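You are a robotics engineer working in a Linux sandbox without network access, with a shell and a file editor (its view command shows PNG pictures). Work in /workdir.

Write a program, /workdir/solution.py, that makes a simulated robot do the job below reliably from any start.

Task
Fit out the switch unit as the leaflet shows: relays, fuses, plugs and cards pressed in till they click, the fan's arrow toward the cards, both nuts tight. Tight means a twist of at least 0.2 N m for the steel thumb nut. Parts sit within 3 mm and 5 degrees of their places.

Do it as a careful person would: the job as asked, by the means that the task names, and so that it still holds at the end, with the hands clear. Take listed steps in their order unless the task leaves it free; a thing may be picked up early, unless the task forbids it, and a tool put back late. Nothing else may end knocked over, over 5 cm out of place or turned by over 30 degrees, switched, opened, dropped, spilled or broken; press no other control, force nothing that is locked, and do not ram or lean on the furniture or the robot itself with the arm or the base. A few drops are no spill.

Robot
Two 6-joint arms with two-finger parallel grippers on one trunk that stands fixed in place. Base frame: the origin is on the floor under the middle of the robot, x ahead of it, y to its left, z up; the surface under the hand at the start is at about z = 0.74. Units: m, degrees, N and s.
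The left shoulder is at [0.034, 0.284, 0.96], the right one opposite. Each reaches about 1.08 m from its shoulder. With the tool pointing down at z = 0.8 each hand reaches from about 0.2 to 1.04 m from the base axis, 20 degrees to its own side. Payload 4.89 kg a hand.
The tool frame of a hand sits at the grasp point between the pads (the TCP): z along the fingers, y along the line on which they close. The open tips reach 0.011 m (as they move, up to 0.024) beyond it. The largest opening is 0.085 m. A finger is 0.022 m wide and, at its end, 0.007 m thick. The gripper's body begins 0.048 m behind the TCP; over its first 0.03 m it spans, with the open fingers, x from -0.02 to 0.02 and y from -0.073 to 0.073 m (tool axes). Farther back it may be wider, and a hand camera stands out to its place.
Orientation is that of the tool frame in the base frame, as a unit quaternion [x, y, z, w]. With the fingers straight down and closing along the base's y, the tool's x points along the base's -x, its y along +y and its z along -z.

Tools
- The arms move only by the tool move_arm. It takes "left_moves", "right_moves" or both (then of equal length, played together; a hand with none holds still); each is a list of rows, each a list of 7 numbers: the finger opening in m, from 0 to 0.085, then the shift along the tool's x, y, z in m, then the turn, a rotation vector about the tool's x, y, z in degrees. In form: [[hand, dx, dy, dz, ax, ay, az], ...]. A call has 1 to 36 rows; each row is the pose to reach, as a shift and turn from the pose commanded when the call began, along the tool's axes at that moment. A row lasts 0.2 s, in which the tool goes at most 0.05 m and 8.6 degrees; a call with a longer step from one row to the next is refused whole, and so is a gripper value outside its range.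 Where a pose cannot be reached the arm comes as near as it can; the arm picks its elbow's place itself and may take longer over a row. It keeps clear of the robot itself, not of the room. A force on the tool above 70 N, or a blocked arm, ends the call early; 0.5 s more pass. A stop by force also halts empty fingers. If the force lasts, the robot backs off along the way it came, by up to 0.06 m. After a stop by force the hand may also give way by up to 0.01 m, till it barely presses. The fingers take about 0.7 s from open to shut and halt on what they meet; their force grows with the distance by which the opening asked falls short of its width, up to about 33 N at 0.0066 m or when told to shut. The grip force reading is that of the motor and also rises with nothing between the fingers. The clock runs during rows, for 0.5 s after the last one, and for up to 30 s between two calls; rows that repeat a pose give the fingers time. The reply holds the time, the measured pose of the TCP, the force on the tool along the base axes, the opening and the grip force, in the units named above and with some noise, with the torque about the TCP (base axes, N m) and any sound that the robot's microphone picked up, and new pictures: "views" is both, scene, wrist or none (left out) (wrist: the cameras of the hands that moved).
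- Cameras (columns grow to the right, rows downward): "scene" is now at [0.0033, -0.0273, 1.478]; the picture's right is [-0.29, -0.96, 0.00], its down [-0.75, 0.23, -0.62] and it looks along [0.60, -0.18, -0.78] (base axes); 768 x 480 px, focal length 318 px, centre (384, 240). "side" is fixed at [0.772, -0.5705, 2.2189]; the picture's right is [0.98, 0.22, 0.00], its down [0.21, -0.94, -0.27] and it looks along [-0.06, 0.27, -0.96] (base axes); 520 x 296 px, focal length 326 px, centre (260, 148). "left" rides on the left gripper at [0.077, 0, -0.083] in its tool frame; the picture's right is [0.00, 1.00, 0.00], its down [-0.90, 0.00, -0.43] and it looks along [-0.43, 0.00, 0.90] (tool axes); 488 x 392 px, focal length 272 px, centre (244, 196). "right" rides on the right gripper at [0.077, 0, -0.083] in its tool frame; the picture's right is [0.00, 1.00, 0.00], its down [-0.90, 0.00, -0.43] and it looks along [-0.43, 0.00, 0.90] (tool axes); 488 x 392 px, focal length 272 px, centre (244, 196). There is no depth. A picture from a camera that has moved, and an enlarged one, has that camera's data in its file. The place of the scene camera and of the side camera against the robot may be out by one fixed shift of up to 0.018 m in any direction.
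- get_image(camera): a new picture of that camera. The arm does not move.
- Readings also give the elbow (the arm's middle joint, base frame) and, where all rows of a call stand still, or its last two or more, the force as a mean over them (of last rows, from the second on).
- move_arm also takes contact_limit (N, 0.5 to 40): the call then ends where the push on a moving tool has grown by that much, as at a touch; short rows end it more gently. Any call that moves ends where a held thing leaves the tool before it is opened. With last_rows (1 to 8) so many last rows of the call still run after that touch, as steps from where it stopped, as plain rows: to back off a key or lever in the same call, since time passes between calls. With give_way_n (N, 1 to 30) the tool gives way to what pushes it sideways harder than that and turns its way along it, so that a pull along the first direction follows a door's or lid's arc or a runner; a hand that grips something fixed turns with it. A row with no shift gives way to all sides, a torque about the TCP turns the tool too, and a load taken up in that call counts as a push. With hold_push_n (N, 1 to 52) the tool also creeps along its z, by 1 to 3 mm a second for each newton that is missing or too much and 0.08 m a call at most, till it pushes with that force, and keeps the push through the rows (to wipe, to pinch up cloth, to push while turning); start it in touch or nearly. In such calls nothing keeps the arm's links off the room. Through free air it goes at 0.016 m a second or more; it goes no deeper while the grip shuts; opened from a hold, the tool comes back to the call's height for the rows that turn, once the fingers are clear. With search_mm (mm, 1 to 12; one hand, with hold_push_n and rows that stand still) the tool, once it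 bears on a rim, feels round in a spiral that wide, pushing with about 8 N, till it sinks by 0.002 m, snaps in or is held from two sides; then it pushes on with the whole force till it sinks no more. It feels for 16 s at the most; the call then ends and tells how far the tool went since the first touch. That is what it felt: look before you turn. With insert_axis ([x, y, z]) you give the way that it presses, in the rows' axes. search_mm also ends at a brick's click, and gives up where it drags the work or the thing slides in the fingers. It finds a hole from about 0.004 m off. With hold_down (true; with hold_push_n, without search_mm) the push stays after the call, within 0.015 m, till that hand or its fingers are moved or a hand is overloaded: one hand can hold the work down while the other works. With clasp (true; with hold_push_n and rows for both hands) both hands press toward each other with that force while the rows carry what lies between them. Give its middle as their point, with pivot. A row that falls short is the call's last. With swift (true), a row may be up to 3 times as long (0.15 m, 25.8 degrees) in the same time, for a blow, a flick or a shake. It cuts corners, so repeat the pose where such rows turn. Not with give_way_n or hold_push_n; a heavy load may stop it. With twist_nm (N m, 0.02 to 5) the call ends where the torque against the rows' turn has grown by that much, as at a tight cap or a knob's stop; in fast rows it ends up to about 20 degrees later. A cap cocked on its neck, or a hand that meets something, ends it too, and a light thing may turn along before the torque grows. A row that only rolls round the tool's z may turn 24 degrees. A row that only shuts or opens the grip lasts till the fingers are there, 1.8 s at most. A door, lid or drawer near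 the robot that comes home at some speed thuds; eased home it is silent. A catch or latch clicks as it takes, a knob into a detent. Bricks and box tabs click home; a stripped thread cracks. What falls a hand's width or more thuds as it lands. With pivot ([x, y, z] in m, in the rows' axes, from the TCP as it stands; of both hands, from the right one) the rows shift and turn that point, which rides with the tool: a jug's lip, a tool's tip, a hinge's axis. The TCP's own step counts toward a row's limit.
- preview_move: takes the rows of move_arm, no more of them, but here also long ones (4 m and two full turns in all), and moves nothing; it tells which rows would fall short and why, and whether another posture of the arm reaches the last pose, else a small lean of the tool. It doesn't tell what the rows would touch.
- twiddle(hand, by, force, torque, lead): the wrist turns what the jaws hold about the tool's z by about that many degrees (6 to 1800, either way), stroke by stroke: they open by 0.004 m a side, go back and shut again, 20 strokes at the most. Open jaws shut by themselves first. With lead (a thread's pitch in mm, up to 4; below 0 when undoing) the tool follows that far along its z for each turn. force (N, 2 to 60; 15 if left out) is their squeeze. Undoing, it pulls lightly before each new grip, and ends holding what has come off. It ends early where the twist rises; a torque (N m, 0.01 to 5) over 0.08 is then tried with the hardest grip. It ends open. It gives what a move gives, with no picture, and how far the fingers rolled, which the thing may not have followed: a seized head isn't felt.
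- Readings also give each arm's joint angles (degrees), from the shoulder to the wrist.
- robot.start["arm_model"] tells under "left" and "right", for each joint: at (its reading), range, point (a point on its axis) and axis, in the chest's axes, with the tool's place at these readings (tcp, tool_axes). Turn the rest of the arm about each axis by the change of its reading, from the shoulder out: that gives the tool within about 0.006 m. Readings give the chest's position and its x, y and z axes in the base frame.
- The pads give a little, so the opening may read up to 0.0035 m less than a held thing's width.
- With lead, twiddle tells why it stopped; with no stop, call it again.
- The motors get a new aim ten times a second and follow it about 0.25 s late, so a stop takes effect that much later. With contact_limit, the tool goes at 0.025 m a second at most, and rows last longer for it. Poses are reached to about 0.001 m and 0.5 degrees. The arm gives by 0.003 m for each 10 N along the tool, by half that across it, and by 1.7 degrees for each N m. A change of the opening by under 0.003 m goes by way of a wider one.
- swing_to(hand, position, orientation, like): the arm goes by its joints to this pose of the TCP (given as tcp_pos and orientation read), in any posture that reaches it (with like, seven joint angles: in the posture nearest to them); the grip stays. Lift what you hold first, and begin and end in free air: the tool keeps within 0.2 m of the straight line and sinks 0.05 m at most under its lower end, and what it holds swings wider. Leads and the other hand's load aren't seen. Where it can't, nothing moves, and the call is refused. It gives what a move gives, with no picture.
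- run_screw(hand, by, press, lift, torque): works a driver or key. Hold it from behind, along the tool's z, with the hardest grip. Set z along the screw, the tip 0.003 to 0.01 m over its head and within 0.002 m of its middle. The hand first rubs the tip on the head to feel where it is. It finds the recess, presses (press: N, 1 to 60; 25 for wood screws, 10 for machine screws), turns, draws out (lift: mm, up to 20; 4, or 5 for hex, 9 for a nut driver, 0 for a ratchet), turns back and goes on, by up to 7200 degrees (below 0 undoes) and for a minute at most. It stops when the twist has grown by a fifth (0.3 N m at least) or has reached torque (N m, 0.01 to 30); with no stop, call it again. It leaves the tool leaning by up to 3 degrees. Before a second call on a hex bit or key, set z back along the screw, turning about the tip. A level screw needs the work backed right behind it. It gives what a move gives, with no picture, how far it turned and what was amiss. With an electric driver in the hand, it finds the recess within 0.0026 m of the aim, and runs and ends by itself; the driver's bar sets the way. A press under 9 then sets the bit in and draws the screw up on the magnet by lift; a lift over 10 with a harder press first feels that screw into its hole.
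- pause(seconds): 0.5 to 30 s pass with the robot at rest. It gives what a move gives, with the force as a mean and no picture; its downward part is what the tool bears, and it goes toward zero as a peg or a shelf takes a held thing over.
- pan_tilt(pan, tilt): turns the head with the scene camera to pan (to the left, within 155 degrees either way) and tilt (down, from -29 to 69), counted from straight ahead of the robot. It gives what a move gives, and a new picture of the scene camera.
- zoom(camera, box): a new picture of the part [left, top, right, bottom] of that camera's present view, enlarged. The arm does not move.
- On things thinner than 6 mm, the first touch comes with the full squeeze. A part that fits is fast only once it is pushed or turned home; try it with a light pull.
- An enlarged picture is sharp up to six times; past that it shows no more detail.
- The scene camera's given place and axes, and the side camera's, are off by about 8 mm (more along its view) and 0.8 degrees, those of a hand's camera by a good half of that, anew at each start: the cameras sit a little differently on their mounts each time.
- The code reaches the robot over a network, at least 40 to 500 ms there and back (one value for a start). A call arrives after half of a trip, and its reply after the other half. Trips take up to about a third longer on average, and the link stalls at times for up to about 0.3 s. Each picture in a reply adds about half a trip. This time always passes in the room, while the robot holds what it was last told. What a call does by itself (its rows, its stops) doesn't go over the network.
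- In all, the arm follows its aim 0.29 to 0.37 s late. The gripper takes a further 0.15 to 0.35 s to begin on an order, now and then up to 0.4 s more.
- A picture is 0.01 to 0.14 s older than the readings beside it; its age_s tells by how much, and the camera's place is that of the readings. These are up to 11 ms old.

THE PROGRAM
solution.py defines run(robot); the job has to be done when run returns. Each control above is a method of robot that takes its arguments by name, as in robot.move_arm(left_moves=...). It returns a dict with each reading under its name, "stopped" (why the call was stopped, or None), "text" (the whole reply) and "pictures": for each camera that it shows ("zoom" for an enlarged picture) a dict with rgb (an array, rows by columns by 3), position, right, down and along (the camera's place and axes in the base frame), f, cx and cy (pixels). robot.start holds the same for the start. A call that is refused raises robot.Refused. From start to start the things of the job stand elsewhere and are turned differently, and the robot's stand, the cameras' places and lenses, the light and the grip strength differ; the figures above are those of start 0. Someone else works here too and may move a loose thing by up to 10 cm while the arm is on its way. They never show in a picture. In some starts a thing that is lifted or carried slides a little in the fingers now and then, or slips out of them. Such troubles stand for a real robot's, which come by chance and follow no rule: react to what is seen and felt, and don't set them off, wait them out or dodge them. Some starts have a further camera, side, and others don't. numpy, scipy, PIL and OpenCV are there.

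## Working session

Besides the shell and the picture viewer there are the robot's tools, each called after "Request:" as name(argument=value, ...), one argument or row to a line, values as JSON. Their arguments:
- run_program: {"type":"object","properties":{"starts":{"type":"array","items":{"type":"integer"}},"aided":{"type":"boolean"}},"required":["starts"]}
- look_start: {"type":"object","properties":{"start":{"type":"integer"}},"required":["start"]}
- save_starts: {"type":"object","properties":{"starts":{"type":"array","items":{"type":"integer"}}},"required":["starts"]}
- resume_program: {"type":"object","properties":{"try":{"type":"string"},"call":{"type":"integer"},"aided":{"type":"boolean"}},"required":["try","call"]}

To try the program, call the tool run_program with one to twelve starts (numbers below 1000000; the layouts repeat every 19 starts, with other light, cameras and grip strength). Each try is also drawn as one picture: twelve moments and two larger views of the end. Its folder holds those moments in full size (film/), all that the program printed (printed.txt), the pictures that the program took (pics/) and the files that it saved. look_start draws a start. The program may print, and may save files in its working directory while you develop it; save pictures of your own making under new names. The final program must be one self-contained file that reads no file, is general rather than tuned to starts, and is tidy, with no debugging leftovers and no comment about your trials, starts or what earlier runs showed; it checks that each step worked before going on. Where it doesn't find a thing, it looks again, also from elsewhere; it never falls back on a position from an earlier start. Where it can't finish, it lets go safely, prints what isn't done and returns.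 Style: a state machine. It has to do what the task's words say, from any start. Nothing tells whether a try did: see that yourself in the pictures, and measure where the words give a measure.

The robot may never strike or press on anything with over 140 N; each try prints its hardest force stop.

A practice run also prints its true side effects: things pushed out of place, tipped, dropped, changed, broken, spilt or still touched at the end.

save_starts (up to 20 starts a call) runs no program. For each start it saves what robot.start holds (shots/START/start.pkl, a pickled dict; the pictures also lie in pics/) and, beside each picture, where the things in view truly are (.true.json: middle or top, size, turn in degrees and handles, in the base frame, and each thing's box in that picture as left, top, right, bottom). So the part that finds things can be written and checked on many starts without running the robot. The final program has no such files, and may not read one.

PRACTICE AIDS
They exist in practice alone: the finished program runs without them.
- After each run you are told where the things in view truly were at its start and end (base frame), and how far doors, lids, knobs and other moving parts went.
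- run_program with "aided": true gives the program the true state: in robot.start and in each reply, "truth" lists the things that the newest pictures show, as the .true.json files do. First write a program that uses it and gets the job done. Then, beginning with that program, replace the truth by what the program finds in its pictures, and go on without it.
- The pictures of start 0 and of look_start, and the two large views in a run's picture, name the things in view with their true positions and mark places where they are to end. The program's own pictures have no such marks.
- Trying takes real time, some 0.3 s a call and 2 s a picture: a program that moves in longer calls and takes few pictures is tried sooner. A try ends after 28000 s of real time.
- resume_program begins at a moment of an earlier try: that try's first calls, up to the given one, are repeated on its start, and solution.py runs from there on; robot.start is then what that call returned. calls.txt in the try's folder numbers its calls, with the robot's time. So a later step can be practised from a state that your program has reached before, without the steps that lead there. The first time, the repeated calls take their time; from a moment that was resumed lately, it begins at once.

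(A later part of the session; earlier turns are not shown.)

```bash
cd /workdir && cat runs/018_start69/printed.txt | head -30; grep -n "red fuse\|red" runs/018_start69/log.txt | grep -v "found\|shown" | head -40 | cut -c1-220
```

```text
fuse F2: the red fuse doesn't sit in its place
fuse F2: no grip reaches the red fuse
fuse F2: no grip reaches the red fuse
fuse F2: no grip reaches the red fuse
fuse F2: no grip reaches the red fuse
fuse F2: no grip reaches the red fuse
fuse F2: no grip reaches the red fuse
fuse F2: no grip reaches the red fuse
fuse F2: no grip reaches the red fuse
fuse F2: no grip reaches the red fuse
fuse F2: no grip reaches the red fuse
not done: fuse F2, fuse F3, fuse F4, plug X1, plug X2, plug X3, card in slot 1, card in slot 2, card in slot 3, card in slot 4, filter, fan, bar, left nut, right nut
12:[79]   lowered [0.4 1.1 5.1][ 0.1 -0.2 0.2] F[0.6, -1.5, -2.1] w 21.5 t=170.0
30:[116]   lowered [-0.1 0.2 6.2][ 0.1 -0.3 0.2] F[0.3, 1.3, 0.3] w 28.1 t=228.5
49:[153]   lowered [-0.1 0.1 6.8][-0.0 0.1 0.0] F[-2.1, -1.5, -0.5] w 28.3 t=289.3
68:[195]   lowered [0.1 0.1 7.3][0.0 0.2 0.3] F[-0.3, -0.8, -1.1] w 28.0 t=364.6
92:[243]   lowered [-0.3 -0.4 6.6][ 0.5 -0.2 -0.2] F[0.5, -0.1, -2.2] w 28.7 t=443.2
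108:[274] INSPECT fuse F2 red fuse t=492.7 cpu=64 mem=372
109:[278]   seen red fuse p0.82 q0.47 off 0 at [-298.7 -187.5  4.2] E[ 0.0 -1.0 -1.5] tilt 88/88 yaw 14/-166
110:[278]   plan red fuse 9.5 left lean 2 w 29+16 skew 0 REGRIP
114:[290] INSPECT fuse F2 red fuse t=521.8 cpu=67 mem=372
115:[294]   seen red fuse p0.80 q0.46 off 0 at [ -21.1 -254.8  4.2] E[ 0.1 1.4 -1.5] tilt 88/88 yaw -60/120
116:[294]   plan red fuse 6.8 right lean 43 w 29+16 skew 0 
122:[310]   lowered [-0.7 0.5 6.0][-0.2 0.1 0.2] F[0.9, 1.1, -2.9] w 28.9 t=558.3
128:[319] PRESS fuse F2 red fuse t=571.3 cpu=69 mem=372
133:[329] PRESS fuse F2 red fuse t=588.3 cpu=70 mem=372
138:[340] PRESS fuse F2 red fuse t=606.4 cpu=70 mem=372
143:[351] SETBACK the red fuse doesn't sit in its place
144:[351] RECOVER fuse F2 red fuse t=624.2 cpu=71 mem=372
157:[360] INSPECT fuse F2 red fuse t=633.6 cpu=72 mem=372
158:[364]   seen red fuse p0.69 q0.60 off 2 at [ 20.6 -57.5 61.9] E[0.5 0.1 0.7] tilt 2/1 yaw -90/90
159:[364]   plan red fuse None
160:[364] SETBACK no grip reaches the red fuse
161:[364] RECOVER fuse F2 red fuse t=638.0 cpu=73 mem=372
174:[371] INSPECT fuse F2 red fuse t=646.5 cpu=74 mem=372
175:[375]   seen red fuse p0.66 q0.65 off 2 at [ 20.7 -57.8 61.6] E[0.3 0.1 0.5] tilt 2/1 yaw -90/90
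176:[375]   plan red fuse None
177:[375] SETBACK no grip reaches the red fuse
178:[375] RECOVER fuse F2 red fuse t=651.0 cpu=76 mem=372
190:[384] INSPECT fuse F2 red fuse t=661.5 cpu=77 mem=372
191:[388]   seen red fuse p0.68 q0.73 off 0 at [ 20.8 -57.6 61.6] E[0.4 0.2 0.4] tilt 0/1 yaw -90/90
192:[388]   plan red fuse None
193:[388] SETBACK no grip reaches the red fuse
194:[388] RECOVER fuse F2 red fuse t=666.0 cpu=78 mem=372
205:[397] INSPECT fuse F2 red fuse t=676.3 cpu=79 mem=372
206:[401]   seen red fuse p0.71 q0.72 off 1 at [ 20.8 -57.7 61.4] E[0.4 0.1 0.2] tilt 1/1 yaw -90/90
207:[401]   plan red fuse None
208:[401] SETBACK no grip reaches the red fuse
209:[401] RECOVER fuse F2 red fuse t=681.0 cpu=81 mem=372
221:[408] INSPECT fuse F2 red fuse t=689.8 cpu=81 mem=372
222:[412]   seen red fuse p0.72 q0.70 off 2 at [ 21.3 -57.7 61.4] E[ 0.3 -0.7 0.2] tilt 2/1 yaw -90/90
223:[412]   plan red fuse None
```

```bash
cd /workdir && sed -n 114,145p runs/018_start69/log.txt | cut -c1-220; cat src/i_scout.py; cat src/d_arm.py
```

```text
[290] INSPECT fuse F2 red fuse t=521.8 cpu=67 mem=372
[294]   seen red fuse p0.80 q0.46 off 0 at [ -21.1 -254.8  4.2] E[ 0.1 1.4 -1.5] tilt 88/88 yaw -60/120
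[294]   plan red fuse 6.8 right lean 43 w 29+16 skew 0 
[297]   hover q0.75 p0.92 d[ 0.6 -1.3 0.0]
[301]   gripped w 28.9 F[-0.4, 0.4, 1.0] held-plan [ 0.4 0.0 -0.1]
[303]   measure q0.66 [ 0.6 -0.3 0.4][ 0.1 0.4 -0.1] now E[ 0.0 -0.2 1.2] tilt 88/89 yaw -58/101
[305]   measure q0.67 [-0.0 -0.0 -0.2][ 0.1 -0.6 -0.1] now E[-0.7 0.1 0.4] tilt 1/1 yaw -90/90
[309]   lined up [-0.7 -0.6 17.1][-0.1 0.2 0.1] F[-0.7, -0.1, 0.3] w 28.9 t=556.3
[310]   lowered [-0.7 0.5 6.0][-0.2 0.1 0.2] F[0.9, 1.1, -2.9] w 28.9 t=558.3
[311]   ! move_arm heard: snap
[311]   pressed [-0.9 0.8 -2.7][0.2 1.0 0.3] F[-1.7, 0.0, 12.9] w 28.9 t=562.1
[312]   relaxed [-0.8 0.8 -2.8][0.2 0.8 0.3] F[-1.3, 1.6, 7.3] w 28.9 t=563.4
[317]   standing n2 [ 0.4 -0.6 1.9] a0.6 q0.70 E[-0.1 -0.1 -1.3] tilt 0/0 yaw -90/90
[319]   standing n3 [ 0.3 -0.5 1.7] a1.8 q0.59 E[-0.1 -0.1 -1.3] tilt 0/0 yaw -90/90
[319] PRESS fuse F2 red fuse t=571.3 cpu=69 mem=372
[322]   touched [0.3 0.1 2.0] F[1.2, 0.2, 0.5]
[323]   tip pressed [0.5 0.1 1.8] F[-0.6, -0.4, 3.9]
[327]   standing n2 [ 0.3 -0.3 1.9] a1.5 q0.63 E[-0.1 -0.1 -1.3] tilt 0/0 yaw -90/90
[329]   standing n3 [ 0.6 -0.2 1.3] a1.2 q0.61 E[-0.1 -0.1 -1.3] tilt 0/0 yaw -90/90
[329] PRESS fuse F2 red fuse t=588.3 cpu=70 mem=372
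[333]   touched [-0.8 -0.6 1.9] F[-0.7, 0.4, 0.9]
[334]   tip pressed [0.1 0.6 1.8] F[0.1, -0.9, 2.6]
[338]   standing n2 [ 0.5 -0.1 1.9] a2.0 q0.64 E[-0.1 -0.1 -1.3] tilt 0/1 yaw -90/90
[340]   standing n3 [ 0.4 -0.1 2.1] a1.8 q0.62 E[-0.1 -0.1 -1.3] tilt 0/1 yaw -90/90
[340] PRESS fuse F2 red fuse t=606.4 cpu=70 mem=372
[344]   touched [0.8 0.3 2.1] F[-0.6, -0.8, 0.8]
[345]   tip pressed [1.2 1.3 1.8] F[-0.6, -0.6, 3.0]
[349]   standing n2 [ 0.3 -0.2 1.9] a2.3 q0.66 E[-0.1 -0.1 -1.3] tilt 0/1 yaw -90/90
[351]   standing n3 [ 0.3 -0.1 2.1] a1.9 q0.60 E[-0.1 -0.1 -1.3] tilt 0/1 yaw -90/90
[351] SETBACK the red fuse doesn't sit in its place
[351] RECOVER fuse F2 red fuse t=624.2 cpu=71 mem=372
[360]   shown kit tray 0 0.0


# ---------------------------------------------------------------- looking at the bench

class Scout:
    """Looks over the bench with the hand cameras and keeps the world up to date."""

    def __init__(self, pilot):
        self.pilot, self.world = pilot, pilot.world

    def sweep(self, distance, views=(), near=None, radius=np.inf):
        """Yield views till they and the given ones show each bit of the bench, within a radius of a point, twice."""
        world = self.world
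        cells = plan_grid(world.bench @ shift(z=0.012), (BENCH_X[0], 0.62), BENCH_Y, 0.03).reshape(-1, 3)
        cells = cells[world.on_bench(cells)]
        if near is not None:
            cells = cells[length((cells - near)[:, :2]) < radius]
        cells[Obstacles([(UNIT, world.unit)]).nearest(cells) == 0, 2] += BOARD_HEIGHT
        need = np.where(apply(inverse(world.bench), cells)[:, 0] < 0.5, 2.0, 1.0)
        close = length(cells[:, None] - cells) < 0.4 * distance

        def covered(view):
            return (view.inside(view.project(cells), 15) & view.unhidden(cells, world.things())
                    & (length(cells - view.pose[:3, 3]) < 1.55 * distance))

        def loss(arm, tools, cameras):
            local = apply(inverse(cameras), cells[need > 0])
            across, down = np.moveaxis(local[..., :2] / local[..., 2:], -1, 0)
            seen = (np.abs(across) < 0.8) & (down > -0.65) & (down < 0.15) & (length(local) < 1.55 * distance)
            gain = seen @ need[need > 0]
            return -6 * gain / max(gain.max(), 1)

        need = (need - sum(covered(view) for view in views)).clip(0)
        while (close @ need).max() > 0.25 * close.sum(1).max():
            wanted = close @ need
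            here = self.pilot.active.pose[:3, 3] if self.pilot.active else cells.mean(0)
            target = np.argmax((wanted > 0.25 * close.sum(1).max()) * (wanted / wanted.max() - 3 * length(cells - here) + 9))
            try:
                view = self.pilot.look(cells[target], distance, loss).picture()
            except Setback:
                need[close[target]] = 0
                continue
            need = (need - np.maximum(covered(view), 0.5 * close[target])).clip(0)
            yield view

    def close_up(self, point, radius, without=None, unlike=()):
        """An enlarged, slanting view of what is round a point, from another side than the views that it is to be unlike."""
        ways = [unit_vector(view.pose[:3, 3] - point) for view in unlike]

        def cost(arm, tools, cameras):
            return 8 * sum(ramp(angle_of(-cameras[:, :3, 2] @ way), 40, 15) for way in ways) + 2 * ramp(lean(cameras), 22, 0)

        return self.pilot.look(point, 0.14 + radius, cost, without=without).picture(point, 2.4 * radius + 0.03)

    def close_ups(self, point, radius, without=None):
        first = self.close_up(point, radius, without)
        return [first, self.close_up(point, radius, without, [first])]

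    def take_in(self, views):
        """Find the missing pieces in the views, with a closer look at what is left unexplained."""
        for pieces, point in discover(self.world, views):
            radii = [piece.kind.shape.radius for piece in pieces if piece.missing]
            if radii:
                with contextlib.suppress(Setback):
                    discover(self.world, views + self.close_ups(point, max(radii) + 0.015))

    def refresh(self, distance, near=None, radius=np.inf):
        """Look the bench over again, or a part of it, and take in what has changed."""
        views = list(self.sweep(distance, near=near, radius=radius))
        forget_absent(self.world, views)
        self.take_in(views)

    def check_rack(self, piece):
        """Look closely at the rack, and for the piece in its slots."""
        world, rack = self.world, self.world.rack
        views = self.close_ups(rack.middle, RACK.shape.radius, rack)
        believed, piece.pose = piece.pose, None
        match = identify(world, RACK.colour, rack.middle, views, rack)
        log("inspect", rack, match)
        if match.kind is RACK and merit(match):
            rack.pose = match.pose
        read_rack(world, views, [piece])
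        if piece.missing:
            piece.pose = believed

    def inspect(self, piece):
        """Settle from two close-ups what lies where the piece was seen, and just how. Returns them if it is the piece."""
        world, kind = self.world, piece.kind
        if kind is FILTER and world.at_rack(piece):
            self.check_rack(piece)
        point, views = piece.heart, self.close_ups(piece.middle, kind.shape.radius, piece)
        match = standing_filter(piece.pose, views, world, piece) if kind is FILTER and world.at_rack(piece) else Match()
        if match.quality < 0.45:
            match = identify(world, kind.colour, point, views, piece)
        log("inspect", piece, match)
        if not merit(match):
            world.decoys[kind.colour].append(point)
            piece.lose(point)
            return None
        owner = piece if match.kind is kind else min(
            (other for other in world.pieces if other.kind is match.kind and other.place is None), key=lambda p: p.merit)
        piece.pose, piece.merit, piece.last_seen = owner.pose, 0.0, point
        owner.pose, owner.merit = match.pose, 1.0
        return views if owner is piece else None

    def standing(self, piece):
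        """How far a fitted piece stands above its seat, and how far it is tipped; both infinite if it isn't in its place."""
        shape, things = piece.kind.shape, self.world.things(piece)
        views = [self.pilot.active.picture(piece.middle, 2.2 * shape.radius + 0.02)]
        starts = [shift(z=up * MM) for up in (0, 3, 7)] + [pose(way * 4 * MM) for way in (X, -X, Y, -Y)]
        while True:
            views.append(self.close_up(piece.middle, shape.radius, piece, views))
            T, quality = max((fit_pose(shape, views, start @ piece.pose, (0.5, 0.5, 2, 2, 2, 1.5), (3 * MM, 1.5 * MM, MM), things)
                              for start in starts), key=lambda result: result[1])
            offset, tipped = apply(T, shape.middle) - piece.middle, gap_between(T, piece.pose)[1]
            there = quality > 0.25 and length(offset[:2]) < 2.5 * MM and tipped < 12
            log("standing", piece, offset, T, quality, views)
            if there and -2 * HOME < offset[2] < HOME and tipped < STRAIGHT or len(views) == 3:
                return (offset[2], tipped) if there else (np.inf, np.inf)


# ---------------------------------------------------------------- the arms

CAMERA_PLACE = np.array([0.077, 0, -0.083])
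CAMERA_MOUNT = pose(CAMERA_PLACE) @ turn(Y, -25.5) @ turn(Z, 90)
DOWN = turn(Y, 180)
WIDE = 0.085
WRIST_RADIUS = 0.06
GIVE = np.array([0.15, 0.15, 0.3]) * MM


class Setback(Exception):
    """A step didn't turn out as it should."""


def tip_reach(opening):
    """How far the fingertips stand beyond the TCP."""
    link = 0.05715
    return 0.024 - link + np.sqrt(link ** 2 - (opening / 2 - 0.0062) ** 2)


@functools.lru_cache(maxsize=None)
def gripper_shape(opening_mm, margin):
    half, tip, m = opening_mm / 2, tip_reach(opening_mm * MM) / MM, margin
    boxes = [(20 + m, 30 + m, (-62, -45 + m)), (20 + m, 45 + m, (-100, -62 + m)), (38 + m, 38 + m, (-200, -100 + m)),
             ((-56 - m, -30), 19 + m, (-118, -79 + m)), ((63 - m, 99 + m), 16 + m, (-113 - m, -80 + m)),
             ((38, 63), 8 + m, (-125 - m, -100 + m))]
    for s in (-1, 1):
        boxes += [(11, (s * half, s * (half + 7)), (tip - 7, tip)),
                  (11, (s * half, s * (half + 13.5)), (tip - 38, tip - 7)),
                  (15, (s * half, s * (half + 20)), (tip - 44, tip - 38)),
                  (19, (s * min(half, 20), s * (half + 31)), (tip - 62, tip - 44)),
                  (19 + m, (s * 20, s * (63 + 0.3 * half + m)), (tip - 108, tip - 62))]
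    return Shape([("hand", *box) for box in boxes])


def gripper(opening, margin=3):
    """The hand at this opening, in the tool frame; all but the fingers are grown by a margin (mm)."""
    return gripper_shape(int(round(opening / MM)), margin)


class Arm:
    """One arm: its readings, its kinematics and its moves. Poses are those of the tool, in the base frame."""

    def __init__(self, rig, name):
        self.rig, self.name = rig, name
        self.side = 1 if name == "left" else -1
        self.opening = WIDE
        self.camera_error, self.gains = np.eye(4), 1.0
        model, lens = rig.reading["arm_model"][name], rig.reading["pictures"][name]
        self.lens = lens["f"], np.array([lens["cx"], lens["cy"]]), np.array(lens["rgb"].shape[1::-1])
        points = np.array(model["point"]) + rig.reading["chest position"]
        across = np.array(model["axis"][1])
        links = points[[3, 4]] - points[[1, 3]]
        self.base = points[0]
        self.stretch = length(links - np.outer(links @ across, across)).sum()
        self.wrist = abs((points[6] - points[5]) @ model["axis"][5])
        self.offset = (points[6] - points[0]) @ across
        self.hand = (np.array(model["tcp"]) + rig.reading["chest position"] - points[5]) @ model["tool_axes"][2]

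    # -- readings

    def read(self, key):
        return self.rig.reading[f"{self.name}_{key}"]

    @property
    def pose(self):
        return pose(self.read("tcp_pos"), Rotation.from_quat(self.read("orientation")).as_matrix())

    @property
    def width(self):
        return self.read("grip_width")

    # -- kinematics

    def frame(self, position, direction):
        """The wrist's middle, the arm plane's normal and the axis of the last joint but one."""
        middle = position - direction * self.hand
        out = middle - self.base
        angle = np.arctan2(out[..., 1], out[..., 0]) - np.arcsin(np.clip(self.offset / length(out[..., :2]), -1, 1))
        normal = np.stack([-np.sin(angle), np.cos(angle), 0 * angle], -1)
        return middle, normal, unit_vector(np.cross(direction, normal))

    def roll(self, T):
        """The last joint's angle; it falls as the tool turns about its z."""
        axis = self.frame(T[..., :3, 3], T[..., :3, 2])[2]
        return np.degrees(np.arctan2(-(T[..., :3, 1] * axis).sum(-1), -(T[..., :3, 0] * axis).sum(-1)))

    def with_roll(self, position, direction, roll):
        axis = self.frame(position, direction)[2]
        return pose(position, np.stack([-axis, np.cross(axis, direction), direction], -1)) @ turn(Z, -roll)

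    def reserve(self, T):
        """How much farther (m) the arm could stretch at this pose; below zero it can't take the pose."""
        middle, normal, axis = self.frame(T[..., :3, 3], T[..., :3, 2])
        stretch = length(middle - axis * self.wrist - normal * self.offset - self.base)
        to_other_arm = length(self.wrist_points(T)[..., :2] - (0.03, -0.35 * self.side)).min(-1)
        cramped = ((np.abs(self.roll(T)) > 168) | (np.abs((T[..., :3, 2] * normal).sum(-1)) > 0.9)
                   | (stretch < 0.25) | (to_other_arm < 0.37))
        return np.where(cramped, -1.0, self.stretch - 0.012 - stretch)

    def wrist_points(self, T):
        """Points along the middle of the wrist's links."""
        middle, normal, axis = self.frame(T[..., :3, 3], T[..., :3, 2])
        corner = middle - axis * self.wrist
        return np.stack([middle + T[..., :3, 2] * 0.05, middle, corner, corner - normal * self.offset], -2)

    def effort(self, A, B):
        """About how many seconds the way from A to B takes."""
        distance, angle = gap_between(A, B)
        return np.maximum(distance / 0.22, np.maximum(angle, np.abs(self.roll(A) - self.roll(B))) / 60)

    def between(self, A, B, step=0.045, swing=8.3):
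        """Poses from A to B in steps of so many m and degrees, on a way that keeps the last joint off its stops."""
        roll_a, roll_b = self.roll(A), self.roll(B)
        count = max(1, int(np.ceil(gap_between(A, B)[0] / step)))
        while True:
            share = np.linspace(0, 1, count + 1)[:, None]
            way = self.with_roll(A[:3, 3] + share * (B[:3, 3] - A[:3, 3]),
                                 unit_vector(A[:3, 2] + share * (B[:3, 2] - A[:3, 2])),
                                 roll_a + share[:, 0] * (roll_b - roll_a))
            widest = gap_between(way[:-1], way[1:])[1].max()
            if widest <= swing or count > 400:
                return list(way[1:])
            count = max(count + 1, int(count * widest / swing))

    # -- moves

    def play(self, way, opening=None, **options):
        """Go through the poses, one per row, counted from the present pose."""
        if opening is not None:
            self.opening = float(np.clip(opening, 0, WIDE))
        origin = self.pose
        for first in range(0, len(way), 36):
            steps = inverse(origin) @ np.array(way[first:first + 36])
            rows = np.column_stack([np.full(len(steps), self.opening), steps[:, :3, 3], rotation_vector(steps)])
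            reply = self.rig.call("move_arm", **{self.name + "_moves": rows.tolist()}, **options)
            origin = way[first + len(steps) - 1]
            if reply["stopped"]:
                break
        return reply

    def move(self, *targets, opening=None, step=0.045, swift=False, **options):
        """Go straight from target to target, with a short rest at each."""
        way = [self.pose]
        for target in targets:
            way += self.between(way[-1], target, step, 19 if swift else 8.3) + [target]
        return self.play(way[1:], opening, **options, **({"swift": True} if swift else {}))

    def settle(self, target, within=0.6 * MM, tries=2):
        """Take out what is left between the measured pose and the target."""
        for _ in range(tries):
            distance, angle = gap_between(self.pose, target)
            if distance < within and angle < 0.4:
                return
            self.move(target)

    def feel(self, target, limit, step=0.005):
        """Go toward the target till the push has grown by `limit` N."""
        return self.play(self.between(self.pose, target, step), contact_limit=limit)

    def relax(self):
        """Give way to the force on the tool."""
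        T = self.pose
        return self.move(T @ pose(self.read("force") @ T[:3, :3] * GIVE))

    def search(self, force, within_mm):
        """Feel round for the way in, and push straight down into it."""
        return self.play([self.pose] * 5, hold_push_n=force, search_mm=within_mm, insert_axis=(-self.pose[2, :3]).tolist())

    def spin(self, degrees, pivot, push):
        """Roll about the tool's z through a point of the tool frame, pushing lightly."""
        rows = [[self.opening, 0, 0, 0, 0, 0, angle] for angle in np.linspace(0, degrees, 11)[1:].tolist()]
        return self.rig.call("move_arm", **{self.name + "_moves": rows}, pivot=pivot.tolist(), hold_push_n=push)

    def set_fingers(self, opening):
        return self.play([self.pose] * 2, opening)

    # -- pictures

    def view(self, picture):
        """The picture as a view whose camera stands where the tool's reading puts it."""
        axes = np.stack([picture["right"], picture["down"], picture["along"]], 1)
        position = self.pose[:3, 3] + axes @ CAMERA_MOUNT[:3, :3].T @ CAMERA_PLACE
        view = View({**picture, "position": position}, self.camera_error, self.gains)
        view.tool = view.stated @ inverse(CAMERA_MOUNT)
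        view.hidden_by = [(gripper(self.width, 0), view.tool)]
        return view

    def picture(self, point=None, field=None):
        """The hand camera's whole view, or `field` metres of it around a point."""
        if point is None:
            return self.view(self.rig.call("get_image", camera=self.name)["pictures"][self.name])
        f, centre, size = self.lens
        local = apply(inverse(self.pose @ CAMERA_MOUNT @ self.camera_error), point)
        depth = max(local[2], 0.03)
        half = size / 2 * np.clip(field * f / depth / size[1], 1 / 6, 0.99)
        middle = np.clip(centre + f * local[:2] / depth, half, size - half)
        box = [*(middle - half).tolist(), *(middle + half).tolist()]
        return self.view(self.rig.call("zoom", camera=self.name, box=box)["pictures"]["zoom"])


class Rig:
    """The robot, with its latest readings."""

    def __init__(self, robot):
        self.robot, self.reading, self.clicks = robot, robot.start, 0
        self.left, self.right = self.arms = Arm(self, "left"), Arm(self, "right")

    def call(self, control, **arguments):
        try:
            reply = getattr(self.robot, control)(**arguments)
        except self.robot.Refused as refusal:
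            raise Setback(str(refusal)) from refusal
        self.clicks += any(sound in str(reply.get("heard")) for sound in ("snap", "click"))
        if "left_tcp_pos" in reply:
            self.reading = reply
        return reply
```

```bash
cd /workdir && cat src/b_models.py src/e_world.py src/f_pilot.py
```

```text
# ---------------------------------------------------------------- the unit, its bench and its parts
# Unit frame: the middle of the board's top face, x to the right, y to the rear. Part frames: the middle
# of the foot, with the unit's axes once the part is fitted. "dull" marks boxes with no edges to rely on.

BOARD_HEIGHT = 30.2 * MM
FRONT_ROW, REAR_ROW = -58.1, 43.1
RELAY_X = (-155.1, -117.1, -79.1, -41.0)
FUSE_X = (-3.9, 21.1, 46.1, 71.1)
PLUG_X = (103.3, 132.3, 161.3)
PLUG_HALF_LENGTH = (22.75, 11.35, 15.1)
CARD_X = (-124.0, -90.0, -56.0, -22.0)
FAN_X, FILTER_X = 95.3, 145.3
POST_X, POST_Y, POST_TOP, STUD_TOP = (-161.0, 15.0), 72.1, 75.7, 94.0
RACK_SLOT_X, RACK_FLOOR = (-74.0, -37.0, 0.0, 37.0, 74.0), 4.0


def unit_boxes():
    boxes = [("grey", 179.9, 94.9, (-30.2, -2.3)), ("board", 175, 90, (-2.3, 0)),
             ("dull", 198, 11, (-30.2, -27)), ("dull", 193, 5, (-27, -24))]
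    boxes += [("black", around(x, 12), around(FRONT_ROW, 15.45), (0, 13.6)) for x in RELAY_X]
    boxes += [("black", around(x, 6.45), around(FRONT_ROW, 16.95), (0, 15.6)) for x in FUSE_X]
    boxes += [("dull", around(x, 5), (12, 61), (0, 10.8)) for x in CARD_X]
    for x, half in zip(PLUG_X, PLUG_HALF_LENGTH):
        half += 1.3
        for s in (-1, 1):
            boxes += [("green", (x + s * 6.75, x + s * 4.4), around(FRONT_ROW, half), (0, 12.3)),
                      ("green", around(x, 4.4), (FRONT_ROW + s * half, FRONT_ROW + s * (half - 2.35)), (0, 12.3))]
    for s in (-1, 1):
        boxes += [("white", (-138, -8), (REAR_ROW + s * 34.25, REAR_ROW + s * 43.1), (0, 66.8)),
                  ("white", (75.3, 157.4), (REAR_ROW + s * 30.8, REAR_ROW + s * 36), (0, 33.5))]
        boxes += [("white", span, (REAR_ROW + s * 26.1, REAR_ROW + s * 30.8), (0, 33.5))
                  for span in ((75.3, 82.3), (108.4, 140.7), (149.9, 157.4))]
    for x in POST_X:
        boxes += [("dull", around(x, 6), around(POST_Y, 6), (0, POST_TOP)),
                  ("dull", around(x, 3), around(POST_Y, 3), (POST_TOP, STUD_TOP))]
    return boxes


UNIT = Shape(unit_boxes(), spacing=3)

# The unit is bolted to its bench. Bench frame: the unit's, but at the height of the bench top.
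BENCH = Shape([("dull", 900, (-700, 500), (-100, 0)), ("dull", 900, (335, 500), (0, 900))])
BENCH_X, BENCH_Y = (-0.495, 0.68), (-0.46, 0.335)

# The leaflet leans back on its stand, somewhere behind the unit. Its drawings, as x and z ranges.
LEAFLET = Shape([("print", 218, (-2, 8), (0, 305)), ("print", 200, (8, 130), (0, 280))])
LEAFLET_LEAN = turn(X, -30)
DRAWINGS = [((-192, -108), (205, 245)), ((-198, -30), (282, 296)), ((-75, 180), (192, 245)), ((-180, -28), (100, 132)),
            ((18, 92), (110, 138)), ((122, 195), (110, 138)), ((-150, -45), (22, 68)), ((42, 172), (12, 80))]


class Kind:
    """A sort of part.

    colour: the one it is spotted by (heart: its middle). faces: pairs of faces to grip, each as (axis of closing, the box between
    them). rests: the directions that may point up as it lies; it may be put down on the first `steady` of
    them. twins: the turns that leave it the same. guises: those that leave it the same but for a small mark.
    """

    def __init__(self, name, shape, colour, faces, rests, steady, twins=(), guises=()):
        self.name, self.shape, self.colour, self.steady = name, shape, colour, steady
        self.faces = [("xyz".index(axis), *spans(box)) for axis, *box in faces]
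        self.twins, self.guises = (pose(shape.middle) @ np.array([np.eye(4), *turns]) @ pose(-shape.middle)
                                   for turns in (twins, guises))
        self.heart = shape.corners[shape.colours[:-1] == colour].mean((0, 1))
        turns = [levelled(up) @ pose(-shape.middle) for up in rests]
        self.rests = np.array([shift(z=-apply(T, shape.points)[:, 2].min()) @ T for T in turns])

    def off_rest(self, T):
        """The angle (degrees) by which the part at a pose is tipped from the nearest of its rests."""
        return angle_of((T[..., 2, :3] @ (self.rests[:, None] @ self.twins)[..., 2, :3].reshape(-1, 3).T).max(-1))


HALF_TURN = (turn(Z, 180),)
KIT_TRAY = Kind("kit tray", Shape([("black", 90.1, 88.1, (0, 16.2))], spacing=4), "black", [], [Z], 0, HALF_TURN)
RACK = Kind("card rack", Shape([("black", 92.2, 46.1, (0, 26))], spacing=3), "black", [], [Z], 0, HALF_TURN)


def relay(colour):
    shape = Shape([("dull", 7.5, 9.6, (0, 9)), ("black", 10.7, 13.95, (9, 13.2)),
                   (colour, 10.65, 13.85, (13.2, 43.6)), ("white", 5.5, (-12.4, -5.5), (43.6, 46.7))])
    faces = [(axis, 10.7, 13.9, (10, 43.6)) for axis in "yx"] + [("z", 6, (-12, 9), (0, 46.7))]
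    return Kind(colour + " relay", shape, colour, faces, [Z, X, -X, Y, -Y], 3, guises=HALF_TURN)


def fuse(colour):
    shape = Shape([("grey", 0.5, around(s * 8.1, 4), (0, 12.3)) for s in (-1, 1)]
                  + [(colour, 3.5, 14, (12.3, 30.1)), (colour, 4.35, 14.4, (30.1, 32.9))], spacing=1.2)
    faces = [("y", 3.8, 14.3, (12.3, 32.9)), ("x", 4.2, 14, (20, 32.9)), ("z", 3, 12, (0, 32.9)),
             ("z", 3.5, 14, (12.3, 32.9))]
    return Kind(colour + " fuse", shape, colour, faces, [(1, 0, 0.04), -Z, Y, Z], 1, HALF_TURN)


def plug(size, half, wire):
    shape = Shape([("green", 3.9, half - 1.4, (0, 9)), ("green", 6.9, half, (9, 27.3)),
                   (wire, 1.3, half - 4, (34, 36.7))]
                  + [(wire, 1.3, around(s * (half - 3.8), 1.3), (27.3, 34)) for s in (-1, 1)])
    faces = [(axis, 6.9, half, (9, 27.3)) for axis in "yx"]
    return Kind(size + " plug", shape, "green", faces, [Z, X, Y], 2, HALF_TURN)


def card(colour):
    shape = Shape([("board", 0.8, 38.1, (8.5, 70.9)), ("board", 0.8, (-29, 16), (0, 8.5)), (colour, 9.1, 40, (70.9, 73.8)),
                   (colour, 5.8, (-38, 3.8), (73.8, 90.8))], spacing=2)
    faces = [("x", 5.9, (-24, 3.8), (73.8, 90.8)), ("y", 5.8, (-38, 3.8), (73.8, 90.8))]
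    kind = Kind(colour + " card", shape, colour, faces, [(1, 0, 0.117), (-1, 0, 0.117), Z], 2, guises=HALF_TURN)
    kind.rests[2, 2, 3] += RACK_FLOOR * MM
    return kind


RELAYS = [relay("orange"), relay("blue")] * 2
FUSES = [fuse(colour) for colour in ("orange", "red", "yellow", "blue")]
PLUGS = [plug(*row) for row in zip(("long", "short", "medium"), PLUG_HALF_LENGTH, ("red", "white", "black"))]
CARDS = [card(colour) for colour in ("red", "white", "yellow", "purple")]
FAN = Kind("fan", Shape([("black", 12.45, 29.9, (0, 59.9)), ("yellow", (0, 11), 7, (59.9, 60)),
                         ("yellow", (-4, 0), 13, (59.9, 60)), ("yellow", (-9, -4), 6, (59.9, 60))], spacing=2.5),
           "black", [(axis, 12.45, 29.9, (0, 60)) for axis in "xyz"], [Z, X, -X, Y, -Y, -Z], 6,
           guises=[turn(X, roll) @ turn(Z, flip) for roll in (0, 90, 180, 270) for flip in (0, 180)][1:])
FILTER = Kind("filter", Shape([("grey", 4, 30, (0, 60))], spacing=2),
              "grey", [(axis, 4, 30, (0, 60)) for axis in "xyz"], [X, -X, Z], 3)
BAR = Kind("bar", Shape([("blue", 99.2, 8.9, (0, 10))], spacing=2, grain=3.5),
           "blue", [(axis, 20, 8.9, (0, 10)) for axis in "yz"], [Z, Y], 1, [turn(axis, 180) for axis in (Z, X, Y)])
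NUT = Kind("nut", RoundShape([("steel", 12.7, (5, 16)), ("dull", 8, (0, 5)), ("black", 3.3, (-0.1, 16.1))]),
           "steel", [("y", 8, 13, (5, 16))], [Z], 1, turn(Z, np.arange(30, 360, 30.0)))

# A part is home when it stands less than this above its seat, and straight when tipped by less than this (degrees).
HOME, STRAIGHT = 1.2 * MM, 2.8
# A place: its part's pose in the unit frame, how far above that the part first meets it, and if it clicks.
Place = collections.namedtuple("Place", "name kind seat depth clicks")


def place(name, kind, x, y, foot, mouth, clicks=False):
    return Place(name, kind, shift(x * MM, y * MM, foot * MM), (mouth - foot) * MM, clicks)


LEAFLET_STEPS = (
    [place(f"relay K{i + 1}", RELAYS[i], x, FRONT_ROW, 4.8, 13.6, True) for i, x in enumerate(RELAY_X)]
    + [place(f"fuse F{i + 1}", FUSES[i], x, FRONT_ROW, 3.3, 15.6, True) for i, x in enumerate(FUSE_X)]
    + [place(f"plug X{i + 1}", PLUGS[i], x, FRONT_ROW, 3.5, 12.3, True) for i, x in enumerate(PLUG_X)]
    + [place(f"card in slot {i + 1}", CARDS[i], x, REAR_ROW, 2.4, 58.3, True) for i, x in enumerate(CARD_X)]
    + [place("filter", FILTER, FILTER_X, REAR_ROW, 1.7, 33.5), place("fan", FAN, FAN_X, REAR_ROW, 1.7, 33.5),
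       place("bar", BAR, sum(POST_X) / 2, POST_Y, POST_TOP, STUD_TOP)]
    + [place(f"{side} nut", NUT, x, POST_Y, POST_TOP + 10, STUD_TOP) for side, x in zip(("left", "right"), POST_X)])


# ---------------------------------------------------------------- what is known of the bench

class Piece:
    """One part: its pose (None while it is missing or in a hand) and the place it has been fitted in."""

    def __init__(self, kind):
        self.kind, self.pose, self.merit, self.place, self.held = kind, None, 0.0, None, False
        self.last_seen = None

    @property
    def heart(self):
        return apply(self.pose, self.kind.heart)

    @property
    def middle(self):
        return apply(self.pose, self.kind.shape.middle)

    def lose(self, near):
        self.pose, self.merit, self.place, self.held, self.last_seen = None, 0.0, None, False, near

    @property
    def loose(self):
        return self.pose is not None and self.place is None

    @property
    def missing(self):
        return self.pose is None and not self.held


class World:
    def __init__(self, unit):
        self.unit = unit
        self.leaflet = shift(0.09, 0.135)
        self.tray, self.rack = Piece(KIT_TRAY), Piece(RACK)
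        self.parts = [Piece(step.kind) for step in LEAFLET_STEPS]
        self.pieces = [self.tray, self.rack, *self.parts]
        self.decoys = collections.defaultdict(list)

    @property
    def bench(self):
        return self.unit @ shift(z=-BOARD_HEIGHT)

    @property
    def level(self):
        return self.unit[2, 3] - BOARD_HEIGHT

    @property
    def stand(self):
        return LEAFLET, self.bench @ self.leaflet @ LEAFLET_LEAN

    def on_bench(self, points):
        """Which points are over the bench and not under the leaflet."""
        x, y, _ = np.moveaxis(apply(inverse(self.bench), points), -1, 0)
        across, behind, _ = np.moveaxis(apply(inverse(self.bench @ self.leaflet), points), -1, 0)
        under = (np.abs(across) < LEAFLET.hi[0, 0]) & (behind > 0)
        return (x > BENCH_X[0]) & (x < BENCH_X[1]) & (y > BENCH_Y[0]) & (y < BENCH_Y[1]) & ~under

    def at_rack(self, piece):
        """Is the piece in the rack, on it, or right beside it?"""
        foot = piece.middle * (1, 1, 0) + Z * self.level
        return self.rack.loose and Obstacles([(RACK.shape, self.rack.pose)]).nearest(foot) < 0.022

    def things(self, without=None):
        """All that stands on the bench, each as (shape, pose)."""
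        known = [piece for piece in self.pieces if piece is not without and piece.pose is not None]
        return [(UNIT, self.unit), self.stand] + [(piece.kind.shape, piece.pose) for piece in known]

    def obstacles(self, without=None, sunk=0.0):
        return Obstacles([(BENCH, shift(z=-sunk) @ self.bench), *self.things(without)])


# ---------------------------------------------------------------- moving about

TRAVEL_GAP = 0.02
CLUTTER_HEIGHT = 0.05
LOOKS = np.concatenate([turn(Z, side) @ turn(Y, tilt) @ turn(Z, np.arange(0, 360, 30.0)) @ DOWN
                        for tilt in (0, 14, 28, 40) for side in range(0, 360 if tilt else 1, 45)])


def room(arm, poses, obstacles, opening, enough, load=None):
    """The least gap that the hand, the wrist and a load, given as (shape, pose in the hand), leave at each pose."""
    gaps = np.minimum(obstacles.clearance(gripper(opening), poses, enough),
                      obstacles.nearest(arm.wrist_points(poses)).min(-1) - WRIST_RADIUS)
    return gaps if load is None else np.minimum(gaps, obstacles.clearance(load[0], poses @ load[1], enough))


class Pilot:
    """Takes one hand at a time about the bench, clear of what is known; the other waits aside."""

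    def __init__(self, rig, world):
        self.rig, self.world, self.active = rig, world, None

    @staticmethod
    def parking(arm):
        return arm.with_roll(np.array([0.36, 0.62 * arm.side, 1.12]), -Z, 0.0)

    def park(self):
        if self.active is not None:
            self.travel(self.active, self.parking(self.active), WIDE)
            self.active = None

    def route(self, arm, target, opening, load):
        """Corners of the lowest way up, across and down to the target that keeps clear of everything."""
        start = arm.pose
        ends = np.array([start, target])
        layers = self.world.obstacles(), Obstacles([(BENCH, shift(z=CLUTTER_HEIGHT) @ self.world.bench)])

        def gaps(poses):
            return np.array([room(arm, poses, obstacles, opening, TRAVEL_GAP, load) for obstacles in layers])

        tight = gaps(ends).T[..., None] - 1.5 * MM

        def raised(T, height):
            T = shift(z=height - T[2, 3]) @ T
            while arm.reserve(T) < 0.005 and length(T[:2, 3] - arm.base[:2]) > 0.5:
                T = arm.with_roll(T[:3, 3] + 0.01 * unit_vector((arm.base - T[:3, 3]) * (1, 1, 0)), T[:3, 2], arm.roll(T))
            return T

        best, best_gap = None, -np.inf
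        for height in np.arange(ends[:, 2, 3].min(), 1.25, 0.03):
            corners = [raised(T, height) for T in ends if height > T[2, 3] + 0.01] + [target]
            way = np.array([T for A, B in zip([start] + corners, corners) for T in arm.between(A, B, 0.015, 6)])
            wanted = np.full(len(way), TRAVEL_GAP - 1.5 * MM)
            for end, gap in zip(ends, tight):
                away = length(way[:, :2, 3] - end[:2, 3]) + 0.1 * np.radians(gap_between(way, end)[1])
                wanted = np.minimum(wanted, gap + 0.4 * away)
            gap = min((gaps(way) - wanted).min(), arm.reserve(way).clip(-0.022).min() + 0.011)
            if gap >= 0:
                return corners
            if gap > best_gap:
                best, best_gap = corners, gap
        if best_gap < -0.012:
            raise Setback("no free way for the hand")
        return best

    def travel(self, arm, target, opening=None, load=None):
        if arm is not self.active:
            self.park()
            self.active = arm
        widest = arm.width if load else max(arm.width, opening or 0)
        reply = arm.move(*self.route(arm, target, widest, load), opening=opening, swift=load is None)
        if reply["stopped"]:
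            raise Setback(reply["stopped"])
        if length(arm.read("force")) > 10:
            raise Setback("the hand has met something")
        if gap_between(arm.pose, target)[0] > 0.025:
            raise Setback("the arm fell short")

    def look(self, point, distance, wish=None, arms=None, without=None):
        """Bring a hand camera to face the point from above; wish(arm, tools, cameras) adds to each pose's cost."""
        cameras = LOOKS @ CAMERA_MOUNT
        cameras = np.concatenate([pose(point - cameras[:, :3, 2] * distance * far, cameras[:, :3, :3])
                                  for far in (1, 1.3, 1.7)])
        tools = cameras @ inverse(CAMERA_MOUNT)
        hidden = first_hits(point, cameras[:, :3, 3] - point, self.world.things(without))[0] < 1
        basic = 3 * (length(cameras[:, :3, 3] - point) / distance - 1) + (lean(cameras) / 22) ** 2 + 6 * hidden
        choices = []
        for arm in arms or self.rig.arms:
            usable = np.flatnonzero((arm.reserve(tools) > 0.01) & (lean(cameras) < 55)
                                    & (tools[:, 2, 3] > self.world.level + 0.13))
            cost = basic + arm.effort(arm.pose, tools) + 2 * (arm is not self.active)
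            cost = cost + (wish(arm, tools, cameras) if wish else 0)
            usable = usable[np.argsort(cost[usable])][:120]
            usable = usable[room(arm, tools[usable], self.world.obstacles(), WIDE, 0.03) >= 0.025] if len(usable) else []
            choices += [(cost[i], arm, tools[i]) for i in usable[:1]]
        if not choices:
            raise Setback("no place to look from")
        _, arm, tool = min(choices, key=lambda choice: choice[0])
        self.travel(arm, tool, WIDE)
        return arm
```

```bash
cd /workdir && grep -n "standing\|calib\|unit\|relaxed\|pressed" runs/018_start69/log.txt | head -40 | cut -c1-200; cat dev/log.py | head -120
```

```text
2:[62] unit [705.0 -0.9 768.9] -89.97 missing []
14:[80]   pressed [ 0.5 0.9 -1.0][ 0.3 -0.2 0.2] F[-2.7, 1.2, 20.0] w 21.5 t=173.9
15:[81]   relaxed [ 0.5 0.9 -1.0][ 0.3 -0.2 0.2] F[-1.4, 0.2, 9.6] w 21.5 t=175.1
16:[86]   standing n2 [-0.1 -0.5 1.6] a0.3 q0.67 E[-0.1 0.1 -0.9] tilt 0/0 yaw -90/-90
17:[88]   standing n3 [-0.1 -0.5 1.5] a0.3 q0.68 E[-0.1 0.1 -0.9] tilt 0/0 yaw -90/-90
20:[93]   tip pressed [ 0.6 -0.2 1.9] F[-0.5, -0.2, 3.8]
21:[97]   standing n2 [ 0.0 -0.3 1.1] a0.1 q0.59 E[-0.1 0.1 -1.9] tilt 0/0 yaw -90/-90
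32:[117]   pressed [-0.2 0.4 -1.5][ 0.2 -0.2 0.2] F[-0.9, 4.7, 19.5] w 28.1 t=232.6
33:[118]   relaxed [-0.2 0.4 -1.6][ 0.1 -0.3 0.2] F[1.6, 0.8, 8.1] w 28.1 t=233.8
34:[123]   standing n2 [ 0.1 -0.5 2.0] a0.4 q0.63 E[-0.1 0.1 -0.9] tilt 0/0 yaw -90/-90
35:[125]   standing n3 [ 0.1 -0.4 1.9] a0.5 q0.64 E[-0.1 0.1 -0.9] tilt 0/0 yaw -90/-90
38:[128]   tip pressed [ 1.7 -1.1 1.9] F[-0.6, 0.1, 3.7]
39:[132]   standing n2 [ 0.1 -0.3 1.4] a0.3 q0.51 E[-0.1 0.1 -1.9] tilt 0/0 yaw -90/-90
40:[134]   standing n3 [ 0.1 -0.4 1.1] a0.1 q0.57 E[-0.1 0.1 -1.9] tilt 0/0 yaw -90/-90
51:[154]   pressed [ 0.9 -0.0 -2.6][ 0.2 -0.2 0.0] F[-9.6, -2.6, 21.0] w 28.3 t=293.3
52:[155]   relaxed [ 0.8 -0.1 -2.6][ 0.2 -0.0 0.0] F[-1.7, 0.6, 7.7] w 28.3 t=294.6
53:[160]   standing n2 [-0.1 0.5 1.2] a0.4 q0.60 E[-0.1 0.1 -0.9] tilt 0/0 yaw -90/-90
71:[197]   pressed [ 1.0 -0.2 -2.6][-0.2 -0.2 0.3] F[-8.9, 0.1, 21.4] w 28.0 t=370.7
72:[198]   relaxed [ 1.1 -0.2 -2.5][-0.1 -0.3 0.3] F[0.7, -3.1, 6.3] w 28.0 t=372.0
73:[203]   standing n2 [0.0 0.7 2.2] a0.5 q0.54 E[-0.1 0.0 -0.9] tilt 0/0 yaw -90/-90
74:[205]   standing n3 [0.1 0.6 2.0] a0.6 q0.57 E[-0.1 0.0 -0.9] tilt 0/0 yaw -90/-90
77:[210]   tip pressed [ 0.2 -0.5 1.9] F[-0.6, -1.0, 3.3]
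78:[214]   standing n2 [-0.0 0.2 1.6] a0.5 q0.54 E[-0.1 0.0 -1.9] tilt 0/0 yaw -90/-90
79:[216]   standing n3 [-0.0 0.2 1.4] a0.3 q0.59 E[-0.1 0.0 -1.9] tilt 0/0 yaw -90/-90
82:[220]   tip pressed [-0.7 1.1 1.8] F[-1.2, 0.4, 3.9]
83:[224]   standing n2 [-0.1 0.1 1.1] a0.4 q0.53 E[-0.1 0.0 -1.9] tilt 0/0 yaw -90/-90
94:[244]   pressed [ 0.3 -0.2 -1.7][ 0.6 0.5 -0.5] F[1.2, -1.5, 19.1] w 28.7 t=447.3
95:[245]   relaxed [ 0.3 -0.1 -1.8][ 0.5 0.5 -0.4] F[-0.9, 3.6, 10.0] w 28.7 t=448.5
96:[250]   standing n2 [-0.7 0.0 1.6] a0.9 q0.68 E[-0.1 -0.1 -1.3] tilt 0/0 yaw -90/90
97:[252]   standing n3 [-0.6 0.2 1.7] a0.4 q0.66 E[-0.1 -0.1 -1.3] tilt 0/0 yaw -90/90
100:[257]   tip pressed [ 0.4 -0.6 1.9] F[-1.1, 1.3, 3.6]
101:[261]   standing n2 [-0.0 0.2 1.4] a1.7 q0.70 E[-0.1 -0.1 -1.3] tilt 0/0 yaw -90/90
102:[263]   standing n3 [-0.0 0.1 1.6] a0.9 q0.69 E[-0.1 -0.1 -1.3] tilt 0/0 yaw -90/90
105:[268]   tip pressed [-0.1 -0.8 1.7] F[-0.8, -0.4, 4.3]
106:[272]   standing n2 [ 0.1 -0.5 1.6] a0.8 q0.72 E[-0.1 -0.1 -1.3] tilt 0/0 yaw -90/90
107:[274]   standing n3 [ 0.0 -0.4 1.5] a0.1 q0.68 E[-0.1 -0.1 -1.3] tilt 0/0 yaw -90/90
124:[311]   pressed [-0.9 0.8 -2.7][0.2 1.0 0.3] F[-1.7, 0.0, 12.9] w 28.9 t=562.1
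125:[312]   relaxed [-0.8 0.8 -2.8][0.2 0.8 0.3] F[-1.3, 1.6, 7.3] w 28.9 t=563.4
126:[317]   standing n2 [ 0.4 -0.6 1.9] a0.6 q0.70 E[-0.1 -0.1 -1.3] tilt 0/0 yaw -90/90
127:[319]   standing n3 [ 0.3 -0.5 1.7] a1.8 q0.59 E[-0.1 -0.1 -1.3] tilt 0/0 yaw -90/90

import pickle as _pk, time as _tm, resource as _rs, traceback as _tb
_job_run = run
_D = {'n': 0, 'truth': [], 'job': None, 'last': {}}
_LOG = open('log.txt', 'w', buffering=1); _REC = open('rec.pks', 'wb')
def _pack(r):
    r = dict(r); r['pictures'] = {c: {**p, 'rgb': cv2.imencode('.png', np.asarray(p['rgb']))[1]} for c, p in r.get('pictures', {}).items()}
    return r
def _dump(*e): _pk.dump(e, _REC); _REC.flush()
class _Rec:
    def __init__(s, robot):
        s._r = robot; s.start = robot.start; s.Refused = robot.Refused; _dump('start', {}, _pack(robot.start))
    def __getattr__(s, name):
        def f(**k):
            r = getattr(s._r, name)(**k); _D['n'] += 1; _dump(name, k, _pack(r))
            if r.get('truth'): _D['truth'] = r['truth']
            if 'left_tcp_pos' in r:
                _D['last'] = r
                notes = [f"{a}: {str(b)[:110]}" for a, b in r.items() if 'reach' in a or a == 'heard' or a == 'stops so far' and b != _D.get('stops')]
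                _D['stops'] = r.get('stops so far')
                if r.get('stopped') and not any(w in r['stopped'] for w in ('as much as was asked', 'sank and bears')): notes.append(r['stopped'][:130])
                if notes: _say('  !', name, '; '.join(notes))
            return r
        return f
def _say(*a): print(f"[{_D['n']}]", *a, file=_LOG)
def _mm(v): return np.array2string(np.asarray(v) * 1000, precision=1, suppress_small=True, floatmode='fixed').replace('  ', ' ')
def _six(T, c=np.zeros(3)): return _mm(apply(T, c) - c) + np.array2string(rotation_vector(T), precision=1, suppress_small=True, floatmode='fixed').replace('  ', ' ')
def _err(kind, T, R=np.eye(3)):
    if T is None or not _D['truth'] or kind is NUT: return ''
    c = apply(T, kind.shape.middle); t = min(_D['truth'], key=lambda t: length(c - t['centre']))
    if length(c - t['centre']) > 0.02: return 'E?'
    return f"E{_mm(R.T @ (c - t['centre']))} tilt {angle_of(T[2, 2]):.0f}/{t['tilt']} yaw {heading(T):.0f}/{t['yaw']:.0f}"
def _world(job):
    W = job.world
    return dict(unit=W.unit, leaflet=W.leaflet, poses=[p.pose for p in W.pieces], placed=[p.place and p.place.name for p in W.pieces],
                cal={a.name: (a.camera_error, a.gains) for a in job.rig.arms})
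def log(tag, *a):
    try: _log(tag, *a)
    except Exception: _say('log failed', tag, _tb.format_exc()[-300:])
def _log(tag, *a):
    job, last = _D['job'], _D['last']
    if tag == 'state':
        job = _D['job'] = a[0]; name = a[1].__name__
        if name in ('inspect', 'search', 'tighten', 'recover', 'review', 'finish', 'survey', 'press'):
            _say(name.upper(), job.place and job.place.name, job.piece and job.piece.kind.name, f"t={job.rig.reading['time_s']} cpu={_tm.process_time():.0f} mem={_rs.getrusage(0).ru_maxrss // 1000}")
        if job.world: _dump('log', 'state', dict(n=_D['n'], state=name, piece=job.piece and job.world.pieces.index(job.piece), place=job.place and job.place.name, **_world(job)))
    elif tag == 'setback': _say('SETBACK', a[0])
    elif tag == 'surveyed': _say('unit', _mm(job.world.unit[:3, 3]), f'{heading(job.world.unit):.2f}', 'missing', [p.kind.name for p in job.world.pieces if p.missing])
    elif tag == 'inspect':
        p, m = a
        _say('  seen', m.kind and f"{m.kind.name} p{m.purity:.2f} q{m.quality:.2f} off {m.kind.off_rest(m.pose):.0f} at {_mm(apply(inverse(job.world.bench), apply(m.pose, m.kind.heart)))} {_err(m.kind, m.pose)}")
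    elif tag == 'plan':
        p = job.plan
        _say('  plan', p.piece.kind.name, p.arm and f"{p.cost:.1f} {p.arm.name} lean {lean(p.tool):.0f} w {p.width * 1000:.0f}+{(p.opening - p.width) * 1000:.0f} skew {gap_between(p.tool @ p.held, p.piece.pose)[1]:.0f} {'' if p.rest is None else 'REGRIP'}")
    elif tag == 'hover':
        p, T, q, pur = a; c = p.kind.shape.middle
        _say(f'  hover q{q:.2f} p{pur:.2f} d{_mm(apply(T, c) - apply(p.pose, c))}')
    elif tag == 'gripped': _say(f"  gripped w {a[0].arm.width * 1000:.1f} F{a[0].arm.read('force')} held-plan {_mm((a[0].held - a[0].plan.held)[:3, 3])}")
    elif tag == 'held': _D['slid'] = a[1] is not a[0][0]; _D['sameq'] = a[0][1]
    elif tag == 'measure':
        h, held, q = a; tool = h.arm.pose; c = apply(h.held, h.kind.shape.middle)
        _say(f"  measure {f'SLID (same q{_D['sameq']:.2f}) ' if _D.get('slid') else ''}q{q:.2f} {_six(held @ inverse(h.held), c)} now {_err(h.kind, tool @ held, tool[:3, :3])}")
        _dump('log', 'measure', dict(n=_D['n'], piece=job.world.pieces.index(h.piece), held=h.held, width=h.plan.width, **_world(job)))
    elif tag in ('lined up', 'lowered', 'pushed', 'relaxed', 'searched', 'pressed', 'spun', 'pulled', 'pecked'):
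        h, seat = a; _say(f"  {tag} {_six(inverse(seat) @ h.pose)} F{h.arm.read('force')} w {h.arm.width * 1000:.1f} t={last['time_s']}")
    elif tag == 'twiddled': _say('  twiddled', _mm(apply(inverse(job.world.unit), a[0].pose[:3, 3])), a[1].get('fingers rolled'), f"t={last['time_s']}")
    elif tag in ('touched', 'tip pressed'): _say(f"  {tag} {_mm((a[0].pose - a[1])[:3, 3])} F{a[0].read('force')}")
    elif tag == 'standing':
        p, off, T, q, views = a
        _say(f"  standing n{len(views)} {_mm(off)} a{gap_between(T, p.pose)[1]:.1f} q{q:.2f} {_err(p.kind, p.pose)}")
    elif tag == '  shown':
        if a[2] < 0.3: _say(tag, *a)
    elif isinstance(a[0], np.ndarray) and len(a) == 4:
        m = a[1]
        if job.place is not None and job.views is None: _say('    found', tag, _mm(apply(inverse(job.world.bench), a[0])), m.kind and f"{m.kind.name} p{m.purity:.2f} q{m.quality:.2f}")
    else: _say(tag, *a)
def run(robot):
    try: _job_run(_Rec(robot))
    except Exception: _say(_tb.format_exc()); raise
    finally: _say('END', f"t={_D['last'].get('time_s')} cpu={_tm.process_time():.0f} mem={_rs.getrusage(0).ru_maxrss // 1000}")
```

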